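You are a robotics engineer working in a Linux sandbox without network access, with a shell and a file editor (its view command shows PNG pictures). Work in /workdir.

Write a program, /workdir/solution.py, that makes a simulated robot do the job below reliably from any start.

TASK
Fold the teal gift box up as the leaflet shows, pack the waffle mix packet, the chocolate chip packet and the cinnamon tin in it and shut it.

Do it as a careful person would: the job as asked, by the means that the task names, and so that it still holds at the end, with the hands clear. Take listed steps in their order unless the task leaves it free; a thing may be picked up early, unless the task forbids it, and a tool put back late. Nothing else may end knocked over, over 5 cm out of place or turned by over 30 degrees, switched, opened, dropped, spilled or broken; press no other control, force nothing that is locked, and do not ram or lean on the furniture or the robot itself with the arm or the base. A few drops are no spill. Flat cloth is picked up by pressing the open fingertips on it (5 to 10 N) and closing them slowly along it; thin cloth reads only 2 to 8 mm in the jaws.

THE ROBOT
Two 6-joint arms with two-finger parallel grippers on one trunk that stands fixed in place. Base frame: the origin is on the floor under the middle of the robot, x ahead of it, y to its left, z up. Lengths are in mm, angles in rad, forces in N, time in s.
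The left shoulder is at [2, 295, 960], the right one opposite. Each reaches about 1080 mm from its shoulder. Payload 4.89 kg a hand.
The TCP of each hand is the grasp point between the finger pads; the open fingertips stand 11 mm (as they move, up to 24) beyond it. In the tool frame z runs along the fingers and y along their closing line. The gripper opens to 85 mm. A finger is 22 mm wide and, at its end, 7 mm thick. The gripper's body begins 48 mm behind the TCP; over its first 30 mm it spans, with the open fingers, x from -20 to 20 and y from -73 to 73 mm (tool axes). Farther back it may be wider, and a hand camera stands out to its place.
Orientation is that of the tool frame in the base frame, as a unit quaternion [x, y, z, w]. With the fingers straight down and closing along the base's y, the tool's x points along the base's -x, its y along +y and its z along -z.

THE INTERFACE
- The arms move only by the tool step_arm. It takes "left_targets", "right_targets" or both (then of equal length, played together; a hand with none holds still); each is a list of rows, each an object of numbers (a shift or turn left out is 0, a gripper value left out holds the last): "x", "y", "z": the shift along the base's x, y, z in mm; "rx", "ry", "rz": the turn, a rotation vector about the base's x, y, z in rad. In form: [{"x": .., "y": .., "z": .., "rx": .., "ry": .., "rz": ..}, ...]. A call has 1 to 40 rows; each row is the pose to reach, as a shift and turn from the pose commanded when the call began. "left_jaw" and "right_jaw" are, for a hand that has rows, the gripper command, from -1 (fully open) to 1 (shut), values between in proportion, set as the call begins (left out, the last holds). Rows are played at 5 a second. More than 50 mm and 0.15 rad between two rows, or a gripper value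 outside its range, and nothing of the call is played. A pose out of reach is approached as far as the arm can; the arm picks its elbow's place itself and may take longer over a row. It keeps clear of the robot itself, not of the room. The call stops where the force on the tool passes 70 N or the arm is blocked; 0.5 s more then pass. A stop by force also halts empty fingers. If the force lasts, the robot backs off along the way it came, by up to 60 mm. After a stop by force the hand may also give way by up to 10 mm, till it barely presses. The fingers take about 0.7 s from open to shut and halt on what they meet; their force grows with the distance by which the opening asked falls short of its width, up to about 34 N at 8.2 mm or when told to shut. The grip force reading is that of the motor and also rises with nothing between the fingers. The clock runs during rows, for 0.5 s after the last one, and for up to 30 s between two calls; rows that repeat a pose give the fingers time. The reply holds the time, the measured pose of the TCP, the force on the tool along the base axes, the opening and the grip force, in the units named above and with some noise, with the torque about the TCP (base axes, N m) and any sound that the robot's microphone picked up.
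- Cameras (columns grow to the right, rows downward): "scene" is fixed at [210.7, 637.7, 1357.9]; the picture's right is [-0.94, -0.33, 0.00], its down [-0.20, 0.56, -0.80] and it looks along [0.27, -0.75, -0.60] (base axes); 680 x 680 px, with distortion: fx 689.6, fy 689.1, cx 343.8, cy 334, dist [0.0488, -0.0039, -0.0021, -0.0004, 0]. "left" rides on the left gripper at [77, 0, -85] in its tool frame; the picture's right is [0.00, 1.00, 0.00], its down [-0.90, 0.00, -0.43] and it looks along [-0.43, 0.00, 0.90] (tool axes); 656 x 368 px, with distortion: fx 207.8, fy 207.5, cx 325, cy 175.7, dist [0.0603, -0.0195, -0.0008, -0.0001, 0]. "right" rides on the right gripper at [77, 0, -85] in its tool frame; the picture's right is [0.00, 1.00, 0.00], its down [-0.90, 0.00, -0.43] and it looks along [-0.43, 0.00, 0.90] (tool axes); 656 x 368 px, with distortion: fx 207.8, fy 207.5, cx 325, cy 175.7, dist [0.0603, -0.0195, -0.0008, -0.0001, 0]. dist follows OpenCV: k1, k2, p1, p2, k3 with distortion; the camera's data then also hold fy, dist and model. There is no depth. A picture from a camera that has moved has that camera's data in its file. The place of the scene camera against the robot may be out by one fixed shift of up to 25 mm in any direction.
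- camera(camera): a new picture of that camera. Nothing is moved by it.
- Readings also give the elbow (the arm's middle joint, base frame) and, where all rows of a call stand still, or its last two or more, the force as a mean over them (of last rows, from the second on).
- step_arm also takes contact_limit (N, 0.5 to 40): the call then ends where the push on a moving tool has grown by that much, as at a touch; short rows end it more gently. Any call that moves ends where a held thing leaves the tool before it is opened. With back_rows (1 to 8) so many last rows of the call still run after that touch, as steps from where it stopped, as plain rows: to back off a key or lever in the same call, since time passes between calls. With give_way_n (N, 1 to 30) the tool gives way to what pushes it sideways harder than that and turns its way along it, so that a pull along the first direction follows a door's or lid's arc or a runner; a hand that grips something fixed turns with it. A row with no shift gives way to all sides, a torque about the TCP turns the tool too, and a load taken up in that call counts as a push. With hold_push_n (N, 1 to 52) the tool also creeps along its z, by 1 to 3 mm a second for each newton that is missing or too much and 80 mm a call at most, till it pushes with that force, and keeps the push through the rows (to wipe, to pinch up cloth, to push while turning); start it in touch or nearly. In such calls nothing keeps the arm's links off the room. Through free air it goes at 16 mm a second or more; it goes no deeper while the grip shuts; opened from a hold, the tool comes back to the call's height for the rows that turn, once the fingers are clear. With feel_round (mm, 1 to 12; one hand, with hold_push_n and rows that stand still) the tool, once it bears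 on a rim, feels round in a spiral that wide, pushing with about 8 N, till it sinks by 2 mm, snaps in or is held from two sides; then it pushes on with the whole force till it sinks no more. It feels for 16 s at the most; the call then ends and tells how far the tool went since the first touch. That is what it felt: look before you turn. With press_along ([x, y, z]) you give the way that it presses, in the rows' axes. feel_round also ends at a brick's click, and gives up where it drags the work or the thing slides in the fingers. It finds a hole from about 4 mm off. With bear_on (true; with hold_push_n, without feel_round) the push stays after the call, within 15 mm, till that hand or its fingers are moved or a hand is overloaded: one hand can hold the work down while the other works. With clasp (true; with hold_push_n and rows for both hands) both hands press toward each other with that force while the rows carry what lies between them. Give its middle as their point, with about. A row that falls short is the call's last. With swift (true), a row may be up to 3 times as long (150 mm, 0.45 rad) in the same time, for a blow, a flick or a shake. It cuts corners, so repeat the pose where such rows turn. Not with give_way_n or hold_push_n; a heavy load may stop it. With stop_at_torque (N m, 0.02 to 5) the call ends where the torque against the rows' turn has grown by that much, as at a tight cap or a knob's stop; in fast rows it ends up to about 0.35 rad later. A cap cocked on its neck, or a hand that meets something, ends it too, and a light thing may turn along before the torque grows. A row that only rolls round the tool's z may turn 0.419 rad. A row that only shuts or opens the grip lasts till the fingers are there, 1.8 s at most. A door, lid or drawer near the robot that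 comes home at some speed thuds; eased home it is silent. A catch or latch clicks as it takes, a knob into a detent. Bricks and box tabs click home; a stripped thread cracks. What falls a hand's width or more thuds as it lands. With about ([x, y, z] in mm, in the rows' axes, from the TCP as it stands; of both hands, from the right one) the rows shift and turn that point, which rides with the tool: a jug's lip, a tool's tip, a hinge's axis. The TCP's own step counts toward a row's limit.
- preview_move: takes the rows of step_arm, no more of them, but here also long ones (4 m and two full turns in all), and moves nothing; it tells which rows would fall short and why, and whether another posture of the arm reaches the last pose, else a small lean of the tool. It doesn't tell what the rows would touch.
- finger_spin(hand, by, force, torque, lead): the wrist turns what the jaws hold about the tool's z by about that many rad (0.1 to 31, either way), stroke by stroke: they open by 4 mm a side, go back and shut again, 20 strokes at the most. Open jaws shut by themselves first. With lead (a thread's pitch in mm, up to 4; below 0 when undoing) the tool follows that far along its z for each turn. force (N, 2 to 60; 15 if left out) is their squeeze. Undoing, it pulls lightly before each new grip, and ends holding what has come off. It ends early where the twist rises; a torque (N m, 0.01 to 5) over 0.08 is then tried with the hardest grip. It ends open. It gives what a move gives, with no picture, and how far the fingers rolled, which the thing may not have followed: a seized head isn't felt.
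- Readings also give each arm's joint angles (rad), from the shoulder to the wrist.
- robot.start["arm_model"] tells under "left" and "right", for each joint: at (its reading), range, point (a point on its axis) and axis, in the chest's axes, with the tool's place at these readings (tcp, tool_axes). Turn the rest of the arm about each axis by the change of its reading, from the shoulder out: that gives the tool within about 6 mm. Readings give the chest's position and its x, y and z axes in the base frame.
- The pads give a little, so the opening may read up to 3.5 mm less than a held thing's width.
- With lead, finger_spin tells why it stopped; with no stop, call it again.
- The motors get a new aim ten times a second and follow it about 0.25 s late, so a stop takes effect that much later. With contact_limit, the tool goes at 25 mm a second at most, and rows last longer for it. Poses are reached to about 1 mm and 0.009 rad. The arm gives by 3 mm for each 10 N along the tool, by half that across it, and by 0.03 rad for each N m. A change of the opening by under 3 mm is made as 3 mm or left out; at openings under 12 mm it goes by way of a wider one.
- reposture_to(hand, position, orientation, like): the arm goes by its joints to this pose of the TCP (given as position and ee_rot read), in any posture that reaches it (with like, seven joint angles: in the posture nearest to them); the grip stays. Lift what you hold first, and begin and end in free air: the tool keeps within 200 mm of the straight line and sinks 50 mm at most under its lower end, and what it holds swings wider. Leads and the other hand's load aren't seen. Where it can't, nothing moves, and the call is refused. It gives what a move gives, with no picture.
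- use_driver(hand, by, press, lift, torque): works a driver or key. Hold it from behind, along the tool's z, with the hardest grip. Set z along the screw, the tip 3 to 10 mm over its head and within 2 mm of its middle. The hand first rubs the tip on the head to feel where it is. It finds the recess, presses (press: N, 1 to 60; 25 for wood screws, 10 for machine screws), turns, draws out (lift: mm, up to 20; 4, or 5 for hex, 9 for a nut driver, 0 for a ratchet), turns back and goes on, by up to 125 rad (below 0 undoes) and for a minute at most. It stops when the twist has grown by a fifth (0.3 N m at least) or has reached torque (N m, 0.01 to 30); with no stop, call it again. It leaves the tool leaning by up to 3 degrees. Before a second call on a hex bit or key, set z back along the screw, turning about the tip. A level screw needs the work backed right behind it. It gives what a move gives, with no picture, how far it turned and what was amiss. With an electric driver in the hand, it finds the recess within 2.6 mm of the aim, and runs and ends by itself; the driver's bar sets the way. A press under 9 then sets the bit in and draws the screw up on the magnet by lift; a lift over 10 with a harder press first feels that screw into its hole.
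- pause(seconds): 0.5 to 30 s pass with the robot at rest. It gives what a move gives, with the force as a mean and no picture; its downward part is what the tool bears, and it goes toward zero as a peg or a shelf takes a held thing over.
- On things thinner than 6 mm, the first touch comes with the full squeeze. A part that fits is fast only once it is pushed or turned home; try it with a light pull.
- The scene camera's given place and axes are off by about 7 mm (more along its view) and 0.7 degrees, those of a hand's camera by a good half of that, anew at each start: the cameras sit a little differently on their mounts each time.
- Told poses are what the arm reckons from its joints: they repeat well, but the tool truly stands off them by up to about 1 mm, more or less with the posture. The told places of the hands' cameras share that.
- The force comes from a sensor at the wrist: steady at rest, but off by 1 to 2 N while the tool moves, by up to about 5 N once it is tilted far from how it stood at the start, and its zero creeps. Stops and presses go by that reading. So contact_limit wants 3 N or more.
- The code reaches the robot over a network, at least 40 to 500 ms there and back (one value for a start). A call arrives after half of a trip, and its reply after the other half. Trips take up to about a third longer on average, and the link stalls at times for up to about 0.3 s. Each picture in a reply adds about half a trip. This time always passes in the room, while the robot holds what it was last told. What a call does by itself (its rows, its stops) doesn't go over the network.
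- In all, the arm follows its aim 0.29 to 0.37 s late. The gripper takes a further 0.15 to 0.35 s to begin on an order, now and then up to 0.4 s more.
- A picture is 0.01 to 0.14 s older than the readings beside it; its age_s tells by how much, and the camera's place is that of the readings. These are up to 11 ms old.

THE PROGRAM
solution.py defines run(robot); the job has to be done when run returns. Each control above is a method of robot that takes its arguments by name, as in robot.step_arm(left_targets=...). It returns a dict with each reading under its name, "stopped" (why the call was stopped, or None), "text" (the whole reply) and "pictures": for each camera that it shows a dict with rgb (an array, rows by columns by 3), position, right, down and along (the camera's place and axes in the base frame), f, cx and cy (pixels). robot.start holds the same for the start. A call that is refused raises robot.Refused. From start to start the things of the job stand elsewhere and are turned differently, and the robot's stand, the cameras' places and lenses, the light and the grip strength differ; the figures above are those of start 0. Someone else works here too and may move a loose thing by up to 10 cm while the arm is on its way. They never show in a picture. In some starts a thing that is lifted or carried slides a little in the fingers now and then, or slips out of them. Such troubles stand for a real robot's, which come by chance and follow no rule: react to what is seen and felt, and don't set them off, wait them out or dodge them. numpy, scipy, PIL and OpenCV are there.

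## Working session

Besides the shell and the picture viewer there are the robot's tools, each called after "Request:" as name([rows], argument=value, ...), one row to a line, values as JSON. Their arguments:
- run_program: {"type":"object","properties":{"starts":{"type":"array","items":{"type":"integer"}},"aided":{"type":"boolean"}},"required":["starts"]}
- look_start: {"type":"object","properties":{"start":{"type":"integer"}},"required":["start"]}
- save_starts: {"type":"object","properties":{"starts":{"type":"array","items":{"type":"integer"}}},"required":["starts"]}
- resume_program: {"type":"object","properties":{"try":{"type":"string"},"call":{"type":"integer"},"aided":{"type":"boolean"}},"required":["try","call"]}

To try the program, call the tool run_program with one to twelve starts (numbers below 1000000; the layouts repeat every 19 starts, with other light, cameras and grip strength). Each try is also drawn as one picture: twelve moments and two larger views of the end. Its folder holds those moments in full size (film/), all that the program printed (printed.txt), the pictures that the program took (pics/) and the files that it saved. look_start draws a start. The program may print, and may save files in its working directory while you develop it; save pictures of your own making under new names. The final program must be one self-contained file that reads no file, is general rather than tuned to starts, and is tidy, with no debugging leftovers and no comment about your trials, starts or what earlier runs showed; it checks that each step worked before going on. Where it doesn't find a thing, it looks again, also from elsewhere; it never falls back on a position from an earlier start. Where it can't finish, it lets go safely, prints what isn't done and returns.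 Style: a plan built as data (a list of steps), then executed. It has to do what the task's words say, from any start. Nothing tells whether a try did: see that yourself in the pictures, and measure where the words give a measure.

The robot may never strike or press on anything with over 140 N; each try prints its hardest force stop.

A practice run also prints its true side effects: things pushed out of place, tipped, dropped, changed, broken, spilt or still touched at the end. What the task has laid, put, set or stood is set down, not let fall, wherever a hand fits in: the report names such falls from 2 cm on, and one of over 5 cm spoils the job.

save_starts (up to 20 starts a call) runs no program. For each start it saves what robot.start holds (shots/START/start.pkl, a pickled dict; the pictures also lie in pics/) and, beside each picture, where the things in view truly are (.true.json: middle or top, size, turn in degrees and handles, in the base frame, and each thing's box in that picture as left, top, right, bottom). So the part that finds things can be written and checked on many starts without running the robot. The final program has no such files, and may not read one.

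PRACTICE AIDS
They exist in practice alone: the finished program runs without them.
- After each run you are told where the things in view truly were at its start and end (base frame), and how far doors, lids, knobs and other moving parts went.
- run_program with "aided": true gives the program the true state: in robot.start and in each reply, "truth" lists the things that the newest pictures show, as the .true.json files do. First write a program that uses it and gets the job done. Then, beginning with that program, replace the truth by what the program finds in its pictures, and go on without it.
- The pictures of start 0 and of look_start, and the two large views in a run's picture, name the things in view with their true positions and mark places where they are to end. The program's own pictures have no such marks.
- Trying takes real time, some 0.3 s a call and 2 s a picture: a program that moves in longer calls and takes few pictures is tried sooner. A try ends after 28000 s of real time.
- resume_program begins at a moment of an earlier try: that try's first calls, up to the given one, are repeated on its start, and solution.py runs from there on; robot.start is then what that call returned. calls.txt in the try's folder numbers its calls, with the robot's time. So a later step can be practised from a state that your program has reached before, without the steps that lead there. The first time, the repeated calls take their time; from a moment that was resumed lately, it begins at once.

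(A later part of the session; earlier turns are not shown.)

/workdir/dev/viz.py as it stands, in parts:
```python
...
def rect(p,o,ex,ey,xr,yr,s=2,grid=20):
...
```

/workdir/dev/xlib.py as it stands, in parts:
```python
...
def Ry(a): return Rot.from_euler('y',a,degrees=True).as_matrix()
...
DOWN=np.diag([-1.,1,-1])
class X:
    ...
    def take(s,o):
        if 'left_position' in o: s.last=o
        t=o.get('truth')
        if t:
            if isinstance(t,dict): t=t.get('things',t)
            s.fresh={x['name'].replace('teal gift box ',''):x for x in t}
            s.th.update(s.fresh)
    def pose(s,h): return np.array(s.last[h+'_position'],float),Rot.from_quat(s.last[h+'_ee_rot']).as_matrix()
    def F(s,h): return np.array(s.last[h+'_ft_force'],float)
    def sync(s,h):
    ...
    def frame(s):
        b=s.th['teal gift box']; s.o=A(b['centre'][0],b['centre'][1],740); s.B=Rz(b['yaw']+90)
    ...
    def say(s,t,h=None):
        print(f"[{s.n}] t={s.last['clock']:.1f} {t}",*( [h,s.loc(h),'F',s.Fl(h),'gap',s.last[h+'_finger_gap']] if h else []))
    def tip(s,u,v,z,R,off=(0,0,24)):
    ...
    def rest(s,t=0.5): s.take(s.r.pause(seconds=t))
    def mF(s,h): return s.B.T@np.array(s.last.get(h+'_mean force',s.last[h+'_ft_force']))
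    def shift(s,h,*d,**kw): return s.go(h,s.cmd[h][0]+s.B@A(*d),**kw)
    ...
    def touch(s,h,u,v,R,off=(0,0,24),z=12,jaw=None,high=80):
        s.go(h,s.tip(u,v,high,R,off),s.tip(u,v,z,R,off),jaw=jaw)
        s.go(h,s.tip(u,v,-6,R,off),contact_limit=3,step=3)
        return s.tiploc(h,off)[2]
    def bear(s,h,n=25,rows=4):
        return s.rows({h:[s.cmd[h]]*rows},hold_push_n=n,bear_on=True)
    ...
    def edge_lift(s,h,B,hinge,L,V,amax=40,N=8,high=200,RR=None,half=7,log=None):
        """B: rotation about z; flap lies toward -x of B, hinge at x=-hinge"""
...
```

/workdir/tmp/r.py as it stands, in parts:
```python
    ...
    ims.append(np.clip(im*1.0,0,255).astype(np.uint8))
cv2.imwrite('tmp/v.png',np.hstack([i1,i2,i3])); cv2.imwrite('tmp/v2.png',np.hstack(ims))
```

Request:
resume_program(try="runs/010_start7", call=70, aided=true)

```text
start 7: the program ran to its end; ended at 266 s after 65 calls; force stops 0; side effects: gift left inner is still touched; picture: runs/011_start7/film.png
truly, at the start (base frame, mm): teal gift box middle [446.0, -109.0, 741.0], turned -84.0 degrees; waffle mix packet middle [603.0, 83.0, 749.0], turned -179.0 degrees; teal gift box inside top [450.0, -108.0, 742.0], turned -84.0 degrees; chocolate chip packet middle [519.0, -370.0, 748.0], turned -9.0 degrees; cinnamon tin middle [675.0, -299.0, 748.0], turned 156.0 degrees; teal gift box left back ear middle [517.0, 12.0, 741.0], turned to 0.0 degrees (shut 90.0, open 0.0); teal gift box left lid wing middle [605.0, 13.0, 741.0], turned to 0.0 degrees (shut 90.0, open 0.0); teal gift box back wall middle [531.0, -100.0, 741.0], turned to -0.0 degrees (shut 90.0, open 0.0); teal gift box lid middle [614.0, -91.0, 741.0], turned to -0.0 degrees (shut 90.0, open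 0.0); teal gift box left outer wall middle [433.0, 11.0, 741.0], turned to -0.0 degrees (shut 90.0, open 0.0); teal gift box left wall top middle [430.0, 42.0, 741.0], turned to 0.0 degrees (shut 90.0, open 0.0); teal gift box left inner wall middle [427.0, 72.0, 741.0], turned to 0.0 degrees (shut 90.0, open 0.0); teal gift box tuck flap middle [694.0, -82.0, 741.0], turned to -0.0 degrees (shut 90.0, open 0.0); teal gift box right inner wall middle [465.0, -290.0, 741.0], turned to 0.0 degrees (shut 90.0, open 0.0); teal gift box right lid wing middle [627.0, -194.0, 741.0], turned to 0.0 degrees (shut 90.0, open 0.0); teal gift box right back ear middle [541.0, -212.0, 741.0], turned to 0.0 degrees (shut 90.0, open 0.0)
truly, at the end (base frame, mm): teal gift box middle [443.0, -113.0, 742.0], turned -84.0 degrees; waffle mix packet middle [603.0, 83.0, 749.0], turned -179.0 degrees; teal gift box inside top [447.0, -112.0, 743.0], turned -84.0 degrees; chocolate chip packet middle [519.0, -370.0, 748.0], turned -9.0 degrees; cinnamon tin middle [675.0, -299.0, 748.0], turned 156.0 degrees; teal gift box left inner wall middle [425.0, 69.0, 741.0], turned to 0.7 degrees (shut 90.0, open 0.0); teal gift box left wall top middle [428.0, 38.0, 741.0], turned to 0.6 degrees (shut 90.0, open 0.0); teal gift box left outer wall middle [431.0, 7.0, 742.0], turned to -1.3 degrees (shut 90.0, open 0.0); teal gift box front wall middle [380.0, -119.0, 770.0], turned to 76.1 degrees (shut 90.0, open 0.0); teal gift box back wall middle [528.0, -104.0, 742.0], turned to -0.4 degrees (shut 90.0, open 0.0); teal gift box left front ear middle [360.0, -9.0, 767.0], turned to -23.3 degrees (shut 90.0, open 0.0); teal gift box left back ear middle [515.0, 8.0, 742.0], turned to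 0.0 degrees (shut 90.0, open 0.0); teal gift box right outer wall middle [455.0, -232.0, 742.0], turned to -0.0 degrees (shut 90.0, open 0.0); teal gift box right front ear middle [382.0, -230.0, 767.0], turned to -24.1 degrees (shut 90.0, open 0.0); teal gift box right back ear middle [537.0, -217.0, 742.0], turned to 0.0 degrees (shut 90.0, open 0.0); teal gift box right wall top middle [458.0, -263.0, 742.0], turned to 0.0 degrees (shut 90.0, open 0.0)
truly, parts that move: teal gift box left back ear turns from 90 (shut) to 0 (open) degrees: 0 at the start, 0 to 0 on the way, 0 at the end; teal gift box left lid wing turns from 90 (shut) to 0 (open) degrees: 0 at the start, 0 to 0 on the way, 0 at the end; teal gift box back wall turns from 90 (shut) to 0 (open) degrees: -0 at the start, -0.8 to -0 on the way, -0.4 at the end; teal gift box lid turns from 90 (shut) to 0 (open) degrees: -0 at the start, -0 to -0 on the way, -0 at the end; teal gift box left outer wall turns from 90 (shut) to 0 (open) degrees: -0 at the start, -6 to -0 on the way, -1.3 at the end; teal gift box left wall top turns from 90 (shut) to 0 (open) degrees: 0 at the start, -0.3 to 2.6 on the way, 0.6 at the end; teal gift box left inner wall turns from 90 (shut) to 0 (open) degrees: 0 at the start, 0 to 3.5 on the way, 0.7 at the end; teal gift box tuck flap turns from 90 (shut) to 0 (open) degrees: -0 at the start, -0 to -0 on the way, -0 at the end
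free [66.7]
120 0.5 held [119.0] [-0.8  0.6  0.7] free [68.3] (array([-0.1, -1. ,  1. ]), -84.0, 0)
120 25 held [119.2] [-0.  -0.5 -0.1] free [69.9] (array([-0.1, -1. ,  1. ]), -84.0, 0)
130 0.5 held [129.0] [0.2 1.  1.1] free [73.9] (array([-0.1, -1. ,  1. ]), -84.0, 0)
140 0.5 held [137.8] [-0.8  0.8  1.7] free [78.8] (array([-0.1, -1. ,  1. ]), -84.0, 0)
150 0.5 held [146.4] [-1.4  0.1  5.6] free [84.0] (array([ 0.9, -1.1,  1. ]), -83.0, 0)
160 0.5 held [152.3] [-3.3  0.1 13.6] free [88.3] (array([ 1.9, -1.2,  1. ]), -83.0, 0)
170 0.5 held [160.1] [-8.3 -0.5 19.5] free [94.5] (array([ 2.9, -1.3,  1. ]), -83.0, 0)
170 20 held [164.9] [-0.5 -0.9  7.4] free [99.0] (array([ 2.9, -1.3,  1. ]), -83.0, 0)
back 90 [86.6] [86.6]
back 75 [73.1] [83.1]
back 60 [57.9] [81.6]
back 45 [41.8] [76.1]
```

```bash
cd /workdir
cat > dev/rep.py <<'E'
"""My own rough replica of blank + grippers, for offline path checks only."""
import numpy as np, mujoco, cv2, collections, pickle
from scipy.spatial.transform import Rotation as Rot
from scipy.spatial import ConvexHull
T=1.7
def mir(p): return [(u,-v) for u,v in p]
def sym(p): return p+mir(p[::-1])
EAR=[(59,88.5),(59,133),(63,137.5),(98,137.5),(112,113),(112.5,88.5)]
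WING=[(116,82.4),(119,93),(128,105),(145,119),(165,131.5),(204,131.5),(222.5,82.4)]
PAN={'floor':(None,None,None,sym([(-55.7,90.8),(55.7,90.8)]),0),
 'front wall':('floor',(-55.7,0),(0,1),sym([(-114,88.5),(-55.7,88.5)]),177),
 'back wall':('floor',(55.7,0),(0,-1),sym([(55.7,88.5),(113.9,88.5)]),177),
 'lid':('back wall',(113.9,0),(0,-1),sym([(113.9,82.4),(223.6,82.4)]),165),
 'tuck flap':('lid',(223.6,0),(0,-1),sym([(223.6,78),(261,78),(271,73),(276,62)]),156)}
for n,s in(('left',1),('right',-1)):
    m=lambda p:[(u,s*v) for u,v in p]
    PAN[n+' front ear']=('front wall',(0,s*88.5),(s,0),m([(-u,v) for u,v in EAR]),54)
    PAN[n+' back ear']=('back wall',(0,s*88.5),(s,0),m(EAR),54)
    PAN[n+' outer wall']=('floor',(0,s*90.8),(s,0),m([(-57.5,90.8),(57.5,90.8),(57.5,148.7),(-57.5,148.7)]),113)
    PAN[n+' wall top']=(n+' outer wall',(0,s*148.7),(s,0),m([(-54.5,148.7),(54.5,148.7),(54.5,153.5),(-54.5,153.5)]),109)
    PAN[n+' inner wall']=(n+' wall top',(0,s*153.5),(s,0),m([(-54.5,153.5),(54.5,153.5),(52,210),(-52,210)]),109)
    PAN[n+' lid wing']=('lid',(0,s*82.4),(s,0),m(WING),107)
def prism(p,a,b,ax):
    return [np.insert(np.array(q,float),ax,t) for q in p for t in(a,b)]
def bar(a,b,w):
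    a,b=np.array(a,float),np.array(b,float); return [c+w*np.array([np.cos(t),np.sin(t)]) for c in(a,b) for t in np.arange(8)*np.pi/4]
ITEMS={'waffle mix packet':((80,44,18),.035),'chocolate chip packet':((70,36,17),.025),'cinnamon tin':((40,40,17),.015)}
class Rep:
    class Refused(Exception): pass
    def __init__(s,pos=(400,0),head=0,frac=.65,kk=.42,dens=.42,items=None):
        s.frac=frac; meshes=[]; s.verts={}
        def mesh(n,V,extra):
            V=np.array(V,float); n=n.replace(' ','_'); s.verts[n]=V
            meshes.append(f'<mesh name="{n}" vertex="{" ".join(f"{c/1e3:.6f}" for c in V.ravel())}"/>')
            return f'<geom name="{n}" type="mesh" mesh="{n}" {extra}/>'
        def body(n):
            par,piv,ax,poly,L=PAN[n]; nn=n.replace(' ','_')
            g=mesh(n,prism(poly,-T/2,T/2,2),f'density="{dens/T*1e3}" friction=".37" contype="1" conaffinity="7"')
            if par is None: hd=f'<body name="{nn}" pos="{pos[0]/1e3} {pos[1]/1e3} {(740+T/2)/1e3}" euler="0 0 {head}"><freejoint name="floor"/>'
            else: hd=f'<body name="{nn}"><joint name="{nn}" pos="{piv[0]/1e3} {piv[1]/1e3} 0" axis="{ax[0]} {ax[1]} 0" stiffness="{kk*L/1e3}" damping="{kk*L/1e3*.04}" armature="2e-6" range="-100 178"/>'
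            return hd+g+''.join(body(c) for c in PAN if PAN[c][0]==n)+'</body>'
        X=body('floor'); eq=''; act=''
        for h,ct in(('left',2),('right',4)):
            ex=f'contype="{ct}" conaffinity="{7-ct}" friction=".55" priority="1" mass=".02"'
            cyl=[(37.5*np.cos(t),37.5*np.sin(t)) for t in np.arange(12)*np.pi/6]
            g=mesh(h+'.body',prism(cyl,-190,-97,2),ex)+mesh(h+'.wrist',prism([(1.35*a,1.35*b) for a,b in cyl],-300,-190,2),ex)
            g+=mesh(h+'.palm',prism([(-20,-46),(20,-46),(40,-80),(37,-97),(-37,-97),(-40,-80)],-15,15,0),ex)
            g+=mesh(h+'.block',prism([(-55,-116),(-28,-116),(-28,-80),(-55,-80)],-18,18,1),ex)
            g+=mesh(h+'.cam',prism([(60,-89),(86,-79),(96,-100),(70,-111)],-15,15,1),ex)+mesh(h+'.arm',prism(bar((37,-117),(70,-102),5),-6,6,1),ex)
            for k,sg in(('p',1),('m',-1)):
                M=lambda p:[(sg*y,z) for y,z in p]
                J=lambda n,y,z,d:f'<joint name="{h}{k}{n}" pos="0 {sg*y/1e3} {z/1e3}" axis="{sg*d} 0 0" armature=".002" damping=".2"/>'
                g+='<body gravcomp="1">'+J(0,13.2,-77.5,1)+mesh(f'{h}.knuckle{k}',prism(M(bar((13.2,-77.5),(50.2,-33.5),6)),-18,18,0),ex)
                g+='<body gravcomp="1">'+J(1,50.2,-33.5,-1)+mesh(f'{h}.pad{k}',prism(M([(42.5,-26.5),(49,-26.5),(49,11),(42.5,11)]),-11,11,0),ex)
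                g+=mesh(f'{h}.back{k}',prism(M([(49,-26.5),(56,-26.5),(54,4),(49,6)]),-10,10,0),ex)
                g+=mesh(f'{h}.heel{k}',prism(M([(45,-27),(58,-26),(73,-33),(73,-44),(45,-38)]),-14,14,0),ex)+'</body></body>'
                g+='<body gravcomp="1">'+J(2,30.6,-83.5,1)+mesh(f'{h}.driver{k}',prism(M(bar((30.6,-83.5),(62.1,-85),5)),-7,7,0),ex)
                g+='<body gravcomp="1">'+J(3,62.1,-87.5,-1)+mesh(f'{h}.coupler{k}',prism(M(bar((62.1,-84),(68.2,-40),5.5)),-17,17,0),ex)+'</body></body>'
                for n in range(4): act+=f'<position joint="{h}{k}{n}" kp="{(25,60,25,25)[n]}"/>'
            y=.3 if h=='left' else -.3
            X+=f'<body name="m{h}" mocap="true" pos=".55 {y} 1.03" quat="0 0 1 0"/><body name="{h}" gravcomp="1" pos=".55 {y} 1.03" quat="0 0 1 0"><freejoint name="{h}"/><inertial pos="0 0 0" mass="1" diaginertia=".01 .01 .01"/>{g}</body>'
            eq+=f'<weld body1="m{h}" body2="{h}" solref=".006 1" solimp=".95 .99 .001"/>'
        s.items=items or {}
        for n,(x,y,a) in s.items.items():
            (l,w,t),ms=ITEMS[n]
            poly=[(20*np.cos(q),20*np.sin(q)) for q in np.arange(16)*np.pi/8] if 'tin' in n else [(-l/2,-w/2),(l/2,-w/2),(l/2,w/2),(-l/2,w/2)]
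            X+=f'<body name="{n.replace(" ","_")}" pos="{x/1e3} {y/1e3} .7505" euler="0 0 {a}"><freejoint/>'+mesh(n,prism(poly,-t/2,t/2,2),f'mass="{ms}" friction=".4" contype="1" conaffinity="7"')+'</body>'
        xml=f'''<mujoco><option timestep=".001" cone="elliptic" impratio="10" integrator="implicitfast" iterations="30"/><default><geom solref=".004 1" solimp=".95 .99 .0005"/></default><asset>{"".join(meshes)}</asset>
        <worldbody><geom name="table" type="plane" size="2 2 1" pos="0 0 .74" friction=".37" contype="1" conaffinity="7"/>{X}</worldbody><equality>{eq}</equality><actuator>{act}</actuator></mujoco>'''
        s.m=mujoco.MjModel.from_xml_string(xml); s.d=mujoco.MjData(s.m); mujoco.mj_forward(s.m,s.d)
        s.hn=[n for n in PAN if n!='floor']; s.qa=np.array([s.m.joint(n.replace(' ','_')).qposadr[0] for n in s.hn])
        s.gn=[s.m.geom(i).name for i in range(s.m.ngeom)]
        s.cmd={h:(s.d.body(h).xpos*1e3,s.d.body(h).xmat.reshape(3,3).copy()) for h in('left','right')}
        s.Ff={h:np.zeros(3) for h in s.cmd}; s.gap={h:85. for h in s.cmd}; s.gapt=dict(s.gap); s.bear={}
        s.seen=collections.OrderedDict(); s.locked=set(); s.peak={}; s.sound=''; s.frames=[]; s.start=s.read()
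    def set(s,**a):
        for n,v in a.items():
            for k,q in zip(s.hn,s.qa):
                if n.replace('_',' ') in k and (n!='lid' or k=='lid'):
                    s.d.qpos[q]=s.m.qpos_spring[q]=np.radians(v)
        mujoco.mj_forward(s.m,s.d); s.start=s.read()
    def lock(s,side):
        s.locked.add(side); s.sound='click'
        for k,q in zip(s.hn,s.qa):
            if side in k and 'wall' in k: s.m.qpos_spring[q]=np.pi/2; j=s.m.joint(k.replace(' ','_')); j.stiffness[0]=5; j.damping[0]=.05
    def tick(s,tg):
        m,d=s.m,s.d; F={h:np.zeros(3) for h in s.cmd}; f=np.zeros(6)
        for i,h in enumerate(s.cmd):
            p,R=tg[h]; p=p+R@((R.T@s.Ff[h])*[.15,.15,.3]); d.mocap_pos[i]=p/1e3; d.mocap_quat[i]=Rot.from_matrix(R).as_quat()[[3,0,1,2]]
            s.gap[h]+=np.clip(s.gapt[h]-s.gap[h],-1.2,1.2)
            d.ctrl[8*i:8*i+8]=np.arcsin(37/57.5)-np.arcsin((37-(85-s.gap[h])/2)/57.5)
        mujoco.mj_step(m,d,10)
        for i in range(d.ncon):
            c=d.contact[i]; a,b=s.gn[c.geom1],s.gn[c.geom2]
            if '.' in a or '.' in b:
                mujoco.mj_contactForce(m,d,i,f); w=c.frame.reshape(3,3).T@f[:3]
                if '.' in b: F[b.split('.')[0]]+=w
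                if '.' in a: F[a.split('.')[0]]-=w
                if f[0]>.02: k=tuple(sorted((a,b),key=lambda t:'.' not in t)); s.seen[k]=max(s.seen.get(k,0),f[0])
        for h in F: s.Ff[h]+=.08*(F[h]-s.Ff[h])
        q=d.qpos[s.qa]; r=m.qpos_spring[s.qa]; y=np.radians(14); fr=s.frac
        up=fr*(q-y); dn=q+y+np.abs(r)*(1-fr)/fr*.5
        new=np.where((up>r)&(q>r+y),np.minimum(up,q-y),np.where(q<r-y-np.abs(r)*.3,np.maximum(r-.65*(r-y-np.abs(r)*.3-q)*.1,fr*(q+y)),r))
        for k,n in enumerate(s.hn):
            s.peak[n]=max(s.peak.get(n,-9),q[k])
            if not(n.split()[0] in s.locked and 'wall' in n): m.qpos_spring[s.qa[k]]=new[k]
        for side in('left','right'):
            a=[np.degrees(q[s.hn.index(side+n)]) for n in(' outer wall',' wall top',' inner wall')]
            if side not in s.locked and abs(a[0]-90)<4 and a[1]+a[2]>177: s.lock(side)
    def read(s,stopped=None):
        d=s.d; o={'stopped':stopped,'clock':d.time,'text':('sound: '+s.sound) if s.sound else 'clock'}; s.sound=''
        for h in s.cmd:
            b=d.body(h); o[h+'_position']=list(b.xpos*1e3); o[h+'_ee_rot']=list(b.xquat[[1,2,3,0]]); o[h+'_ft_force']=o[h+'_mean force']=list(s.Ff[h])
            o[h+'_finger_gap']=85-2*(37-57.5*np.sin(np.arcsin(37/57.5)-(d.joint(h+'p0').qpos[0]+d.joint(h+'m0').qpos[0])/2)); o[h+'_gripper_force']=0
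        def thing(n,b): R=b.xmat.reshape(3,3); return dict(name=n,centre=list(b.xpos*1e3),yaw=np.degrees(np.arctan2(R[1,0],R[0,0])),tilt=np.degrees(np.arccos(min(1,R[2,2]))))
        t=thing('teal gift box',d.body('floor')); t['yaw']-=90
        o['truth']=[t]+[dict(name='teal gift box '+n,now=round(np.degrees(d.qpos[q]),1)) for n,q in zip(s.hn,s.qa)]+[thing(n,d.body(n.replace(' ','_'))) for n in s.items]
        return o
    def idle(s,t):
        for _ in range(int(t*100)): s.tick(s.cmd)
    def pause(s,seconds): s.idle(min(seconds,.5)); return s.read()
    def camera(s,camera): return dict(s.read(),pictures={camera:{}})
    def step_arm(s,left_targets=None,right_targets=None,left_jaw=None,right_jaw=None,contact_limit=None,hold_push_n=None,bear_on=False):
        rows={h:r for h,r in(('left',left_targets),('right',right_targets)) if r}
        for h,j in(('left',left_jaw),('right',right_jaw)):
            if j is not None: s.gapt[h]=85*(1-j)/2-(3 if j>.99 else 0)
        c0=dict(s.cmd); F0={h:s.Ff[h].copy() for h in rows}; prev={h:np.zeros(6) for h in rows}; ex=0; stop=None
        for i in range(len(list(rows.values())[0])):
            cur={h:np.array([r[i].get(k,0) for k in('x','y','z','rx','ry','rz')]) for h,r in rows.items()}
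            dist=max(np.linalg.norm((cur[h]-prev[h])[:3]) for h in rows); assert dist<=50.01
            n=max(20,int(dist/.2)) if contact_limit else 20
            for k in range(1,n+1):
                for h in rows:
                    v=prev[h]+(cur[h]-prev[h])*k/n; R=Rot.from_rotvec(v[3:]).as_matrix()@c0[h][1]
                    if hold_push_n: ex+=.01*(hold_push_n+s.Ff[h]@R[:,2])*1.5
                    s.cmd[h]=(c0[h][0]+v[:3]+ex*R[:,2],R)
                s.tick(s.cmd)
                if contact_limit and any(np.linalg.norm(s.Ff[h]-F0[h])>contact_limit*.7 for h in rows): stop='touch'; break
                if any(np.linalg.norm(s.Ff[h])>70 for h in rows): stop='force'; break
            if stop: break
            prev=cur
        while any(abs(s.gap[h]-s.gapt[h])>.01 for h in rows): s.tick(s.cmd)
        s.idle(.3); return s.read(stop)
    def report(s,t=''):
        o=s.read(); b=o['truth'][0]
        print(f'== {t}: box',np.round(b['centre'],1),round(b['yaw']+90,1),' '.join(f"{''.join(w[0] for w in n.split())}={x['now']:.0f}"+(f'({np.degrees(s.peak[n]):.0f})' if np.degrees(s.peak.get(n,-9))>x['now']+6 else '') for n,x in zip(s.hn,o['truth'][1:]) if abs(x['now'])>1 or s.peak.get(n,0)>.1))
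        print('   contacts:',', '.join(f'{a}|{b} {f:.1f}' for (a,b),f in s.seen.items())); s.seen.clear(); s.peak={}
    def snap(s,t='',views=((215,25),(180,0),(90,0),(180,89.9)),W=330,sc=.85):
        d=s.d; tris=[]; c0=d.body('floor').xpos*1e3+[30,0,90]
        for n,V in s.verts.items():
            b=s.m.geom(n).bodyid[0]; P=V@d.xmat[b].reshape(3,3).T+d.xpos[b]*1e3-c0; H=ConvexHull(P)
            col=np.array((60,60,200) if n.startswith('left.') else (200,110,60) if n.startswith('right.') else (60,190,220) if ('packet' in n or 'tin' in n) else (150,190,70))
            tris+=[(P[t],e[:3],col) for t,e in zip(H.simplices,H.equations)]
        out=[]
        for az,el in views:
            a,e=np.radians([az,el]); z=np.array([np.cos(a)*np.cos(e),np.sin(a)*np.cos(e),np.sin(e)]); x=np.cross([0,0,1],z); x/=np.linalg.norm(x); y=np.cross(x,z)
            im=np.full((W,W+60,3),255,np.uint8); zb=np.full(im.shape[:2],-1e9); yy,xx=np.mgrid[:W,:W+60]
            for P,nr,col in tris:
                if nr@z<.01: continue
                q=np.c_[P@x*sc+W/2+30,P@y*sc+W/2]; x0,y0=np.maximum(q.min(0).astype(int)-1,0); x1,y1=np.maximum(q.max(0).astype(int)+2,0)
                sl=np.s_[y0:y1,x0:x1]; mk=np.zeros(zb[sl].shape,np.uint8)
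                if not mk.size: continue
                cv2.fillConvexPoly(mk,np.round(q-[x0,y0]).astype(np.int32),1)
                dep=np.clip((nr@P[0]-(xx[sl]-W/2-30)/sc*(nr@x)-(yy[sl]-W/2)/sc*(nr@y))/(nr@z),(P@z).min(),(P@z).max()); k=(mk>0)&(dep>zb[sl])
                zb[sl][k]=dep[k]; im[sl][k]=np.clip(col*(.65+.4*nr@np.array([-.45,.3,.8])),0,255)
            im[np.abs(cv2.Laplacian(np.maximum(zb,-400),cv2.CV_64F))>8]=30
            cv2.putText(im,t,(3,12),0,.45,(0,0,0),1); out.append(im)
        s.frames.append(np.hstack(out))
    def show(s,f='tmp/v.png'): cv2.imwrite(f,np.vstack(s.frames)); s.frames=[]
    def save(s,f): pickle.dump((s.d.qpos.copy(),s.m.qpos_spring.copy(),s.cmd,s.gap,s.gapt,s.Ff,s.locked),open(f,'wb'))
    def load(s,f):
        q,sp,s.cmd,s.gap,s.gapt,s.Ff,lk=pickle.load(open(f,'rb')); s.d.qpos[:]=q; s.m.qpos_spring[:]=sp
        for k in lk: s.lock(k)
        s.sound=''; s.idle(.2); s.start=s.read()
E
cat > tmp/t.py <<'E'
import sys,time; sys.path.insert(0,'dev')
from rep import *; from xlib import *
t=time.time()
r=Rep(); x=X(r); x.frame()
x.touch('left',10,0,Ry(25)@DOWN,(0,0,11),jaw=-1,high=200); x.bear('left',40); r.report('hold')
x.edge_lift('right',np.eye(3),55.7,58.3,-25,amax=44); r.report('lift'); r.snap('lift')
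x.shift('right',-30,0,0); r.report('free'); r.show(); print(time.time()-t, r.d.time)
E
python3 tmp/t.py
```

```text
== hold: box [398.    0.  740.7] -0.0 
   contacts: left.padp|floor 30.3, left.padm|floor 29.7
[13] t=18.1 edge 9.9 z0 0.1 f 6.0 k 5 right [-113.   -25.    24.2] F [-6.  -0.3  0.2] gap -4.330509019199823
== lift: box [404.2   0.  740.7] 0.6 fw=49 l=-1
   contacts: left.padp|floor 24.1, left.padm|floor 24.5, right.padp|table 22.5, right.padm|table 22.5, right.padm|front_wall 7.3
== free: box [404.    0.  740.7] 0.6 fw=22(48)
   contacts: left.padp|floor 22.3, left.padm|floor 22.1, right.padm|front_wall 0.5
10.347511768341064 21.860000000003733
```

View /workdir/tmp/v.png

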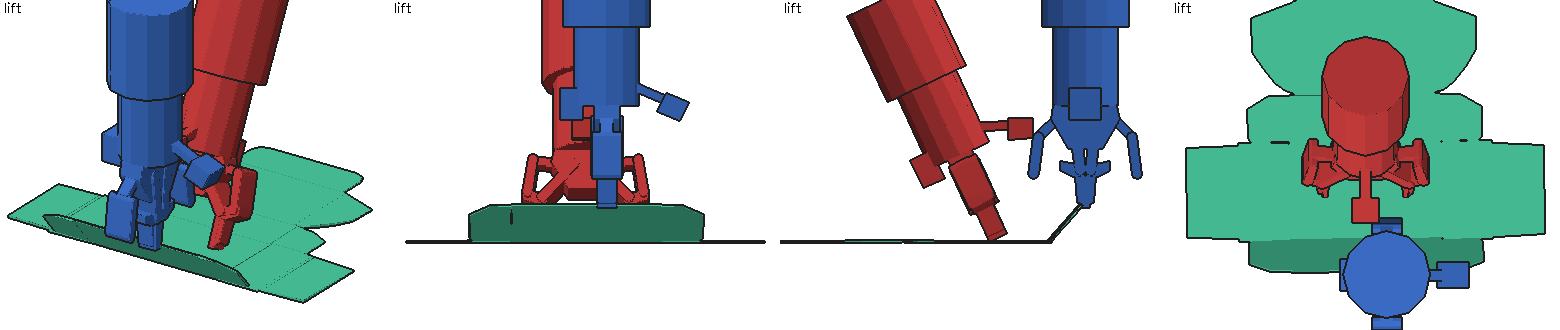

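```bash
cd /workdir; python3 - <<'E'
s=open('dev/rep.py').read()
s=s.replace("d.ctrl[8*i:8*i+8]=np.arcsin(37/57.5)-np.arcsin((37-(85-s.gap[h])/2)/57.5)","d.ctrl[8*i:8*i+8]=(np.arcsin(37/57.5)-np.arcsin((37-(85-s.gap[h])/2)/57.5))*np.array([1,1,1,0,1,1,1,0])")
s=s.replace("85*(1-j)/2-(3 if j>.99 else 0)","85*(1-j)/2")
s=s.replace('iterations="30"','iterations="30" noslip_iterations="2"')
open('dev/rep.py','w').write(s)
E
cat > tmp/table.py <<'E'
import sys; sys.path.insert(0,'dev')
from viz import *
ims=[]
for i in (0,2,3,6,10,11,12,13,14,16,17,18):
    d=pickle.load(open(f'shots/{i}/start.pkl','rb'))
    im=rect(d['pictures']['scene'],np.array([0,0,740.]),np.array([0,-1,0.]),np.array([-1,0,0.]),(-480,560),(-900,-100),.48,100)
    cv2.putText(im,str(i),(30,30),0,.8,(255,255,255),2); ims.append(im)
cv2.imwrite('tmp/v.png',np.vstack([np.hstack(ims[i:i+4]) for i in (0,4,8)]))
E
python3 tmp/table.py
```

```text
(no output)
```

View /workdir/tmp/v.png

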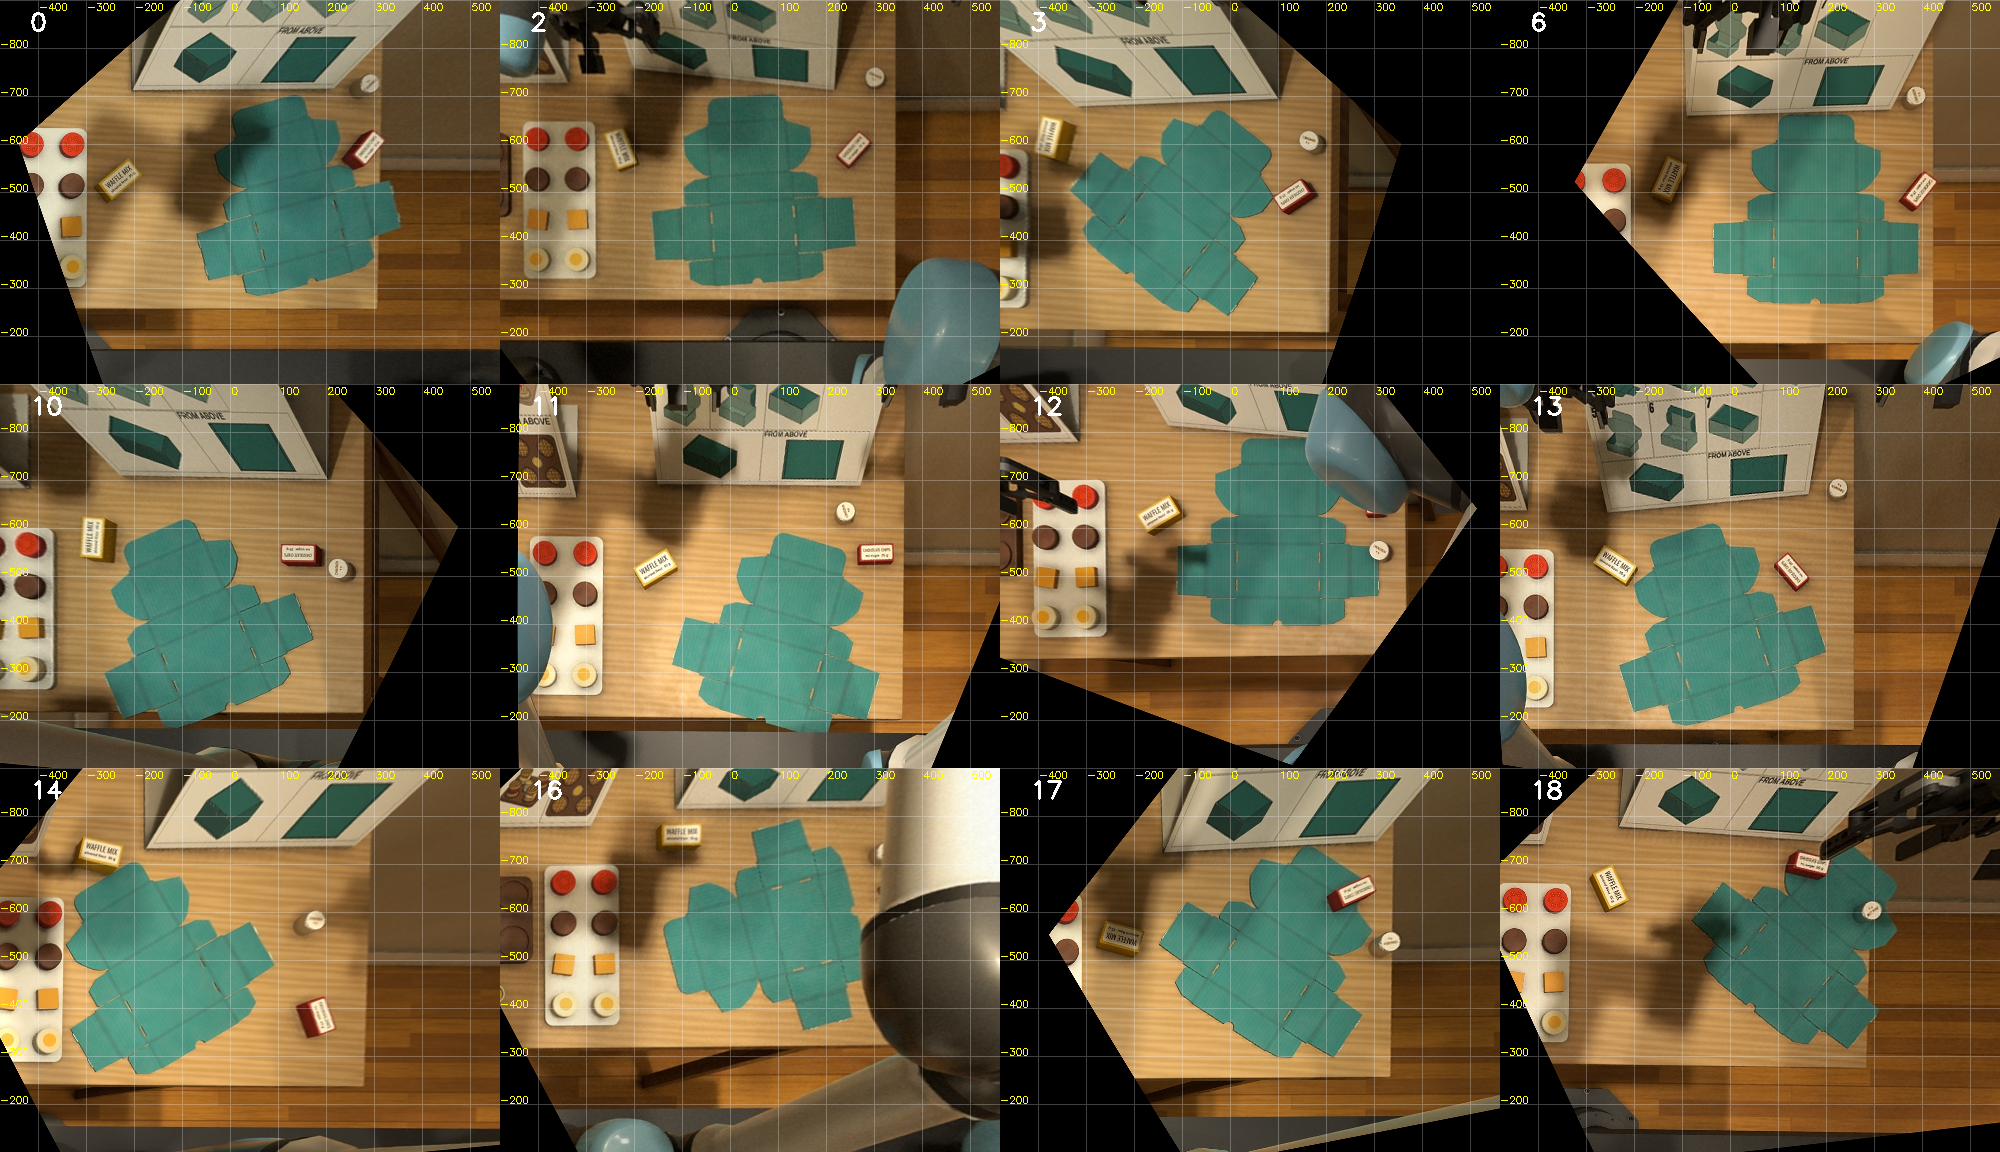

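```bash
cd /workdir; ls; ls dev runs tmp
```

```text
dev
pics
runs
shots
solution.py
start0
tmp
dev:
e1.py
e2.py
rep.py
viz.py
xlib.py

runs:
002_start2
003_start2
004_start2
005_start2
006_start2
007_start2
008_start7
009_start7
010_start7
011_start7

tmp:
l.png
leaf.py
m0.png
m1.png
m2.png
parts.py
r.py
t.py
table.py
v.png
v2.png
```

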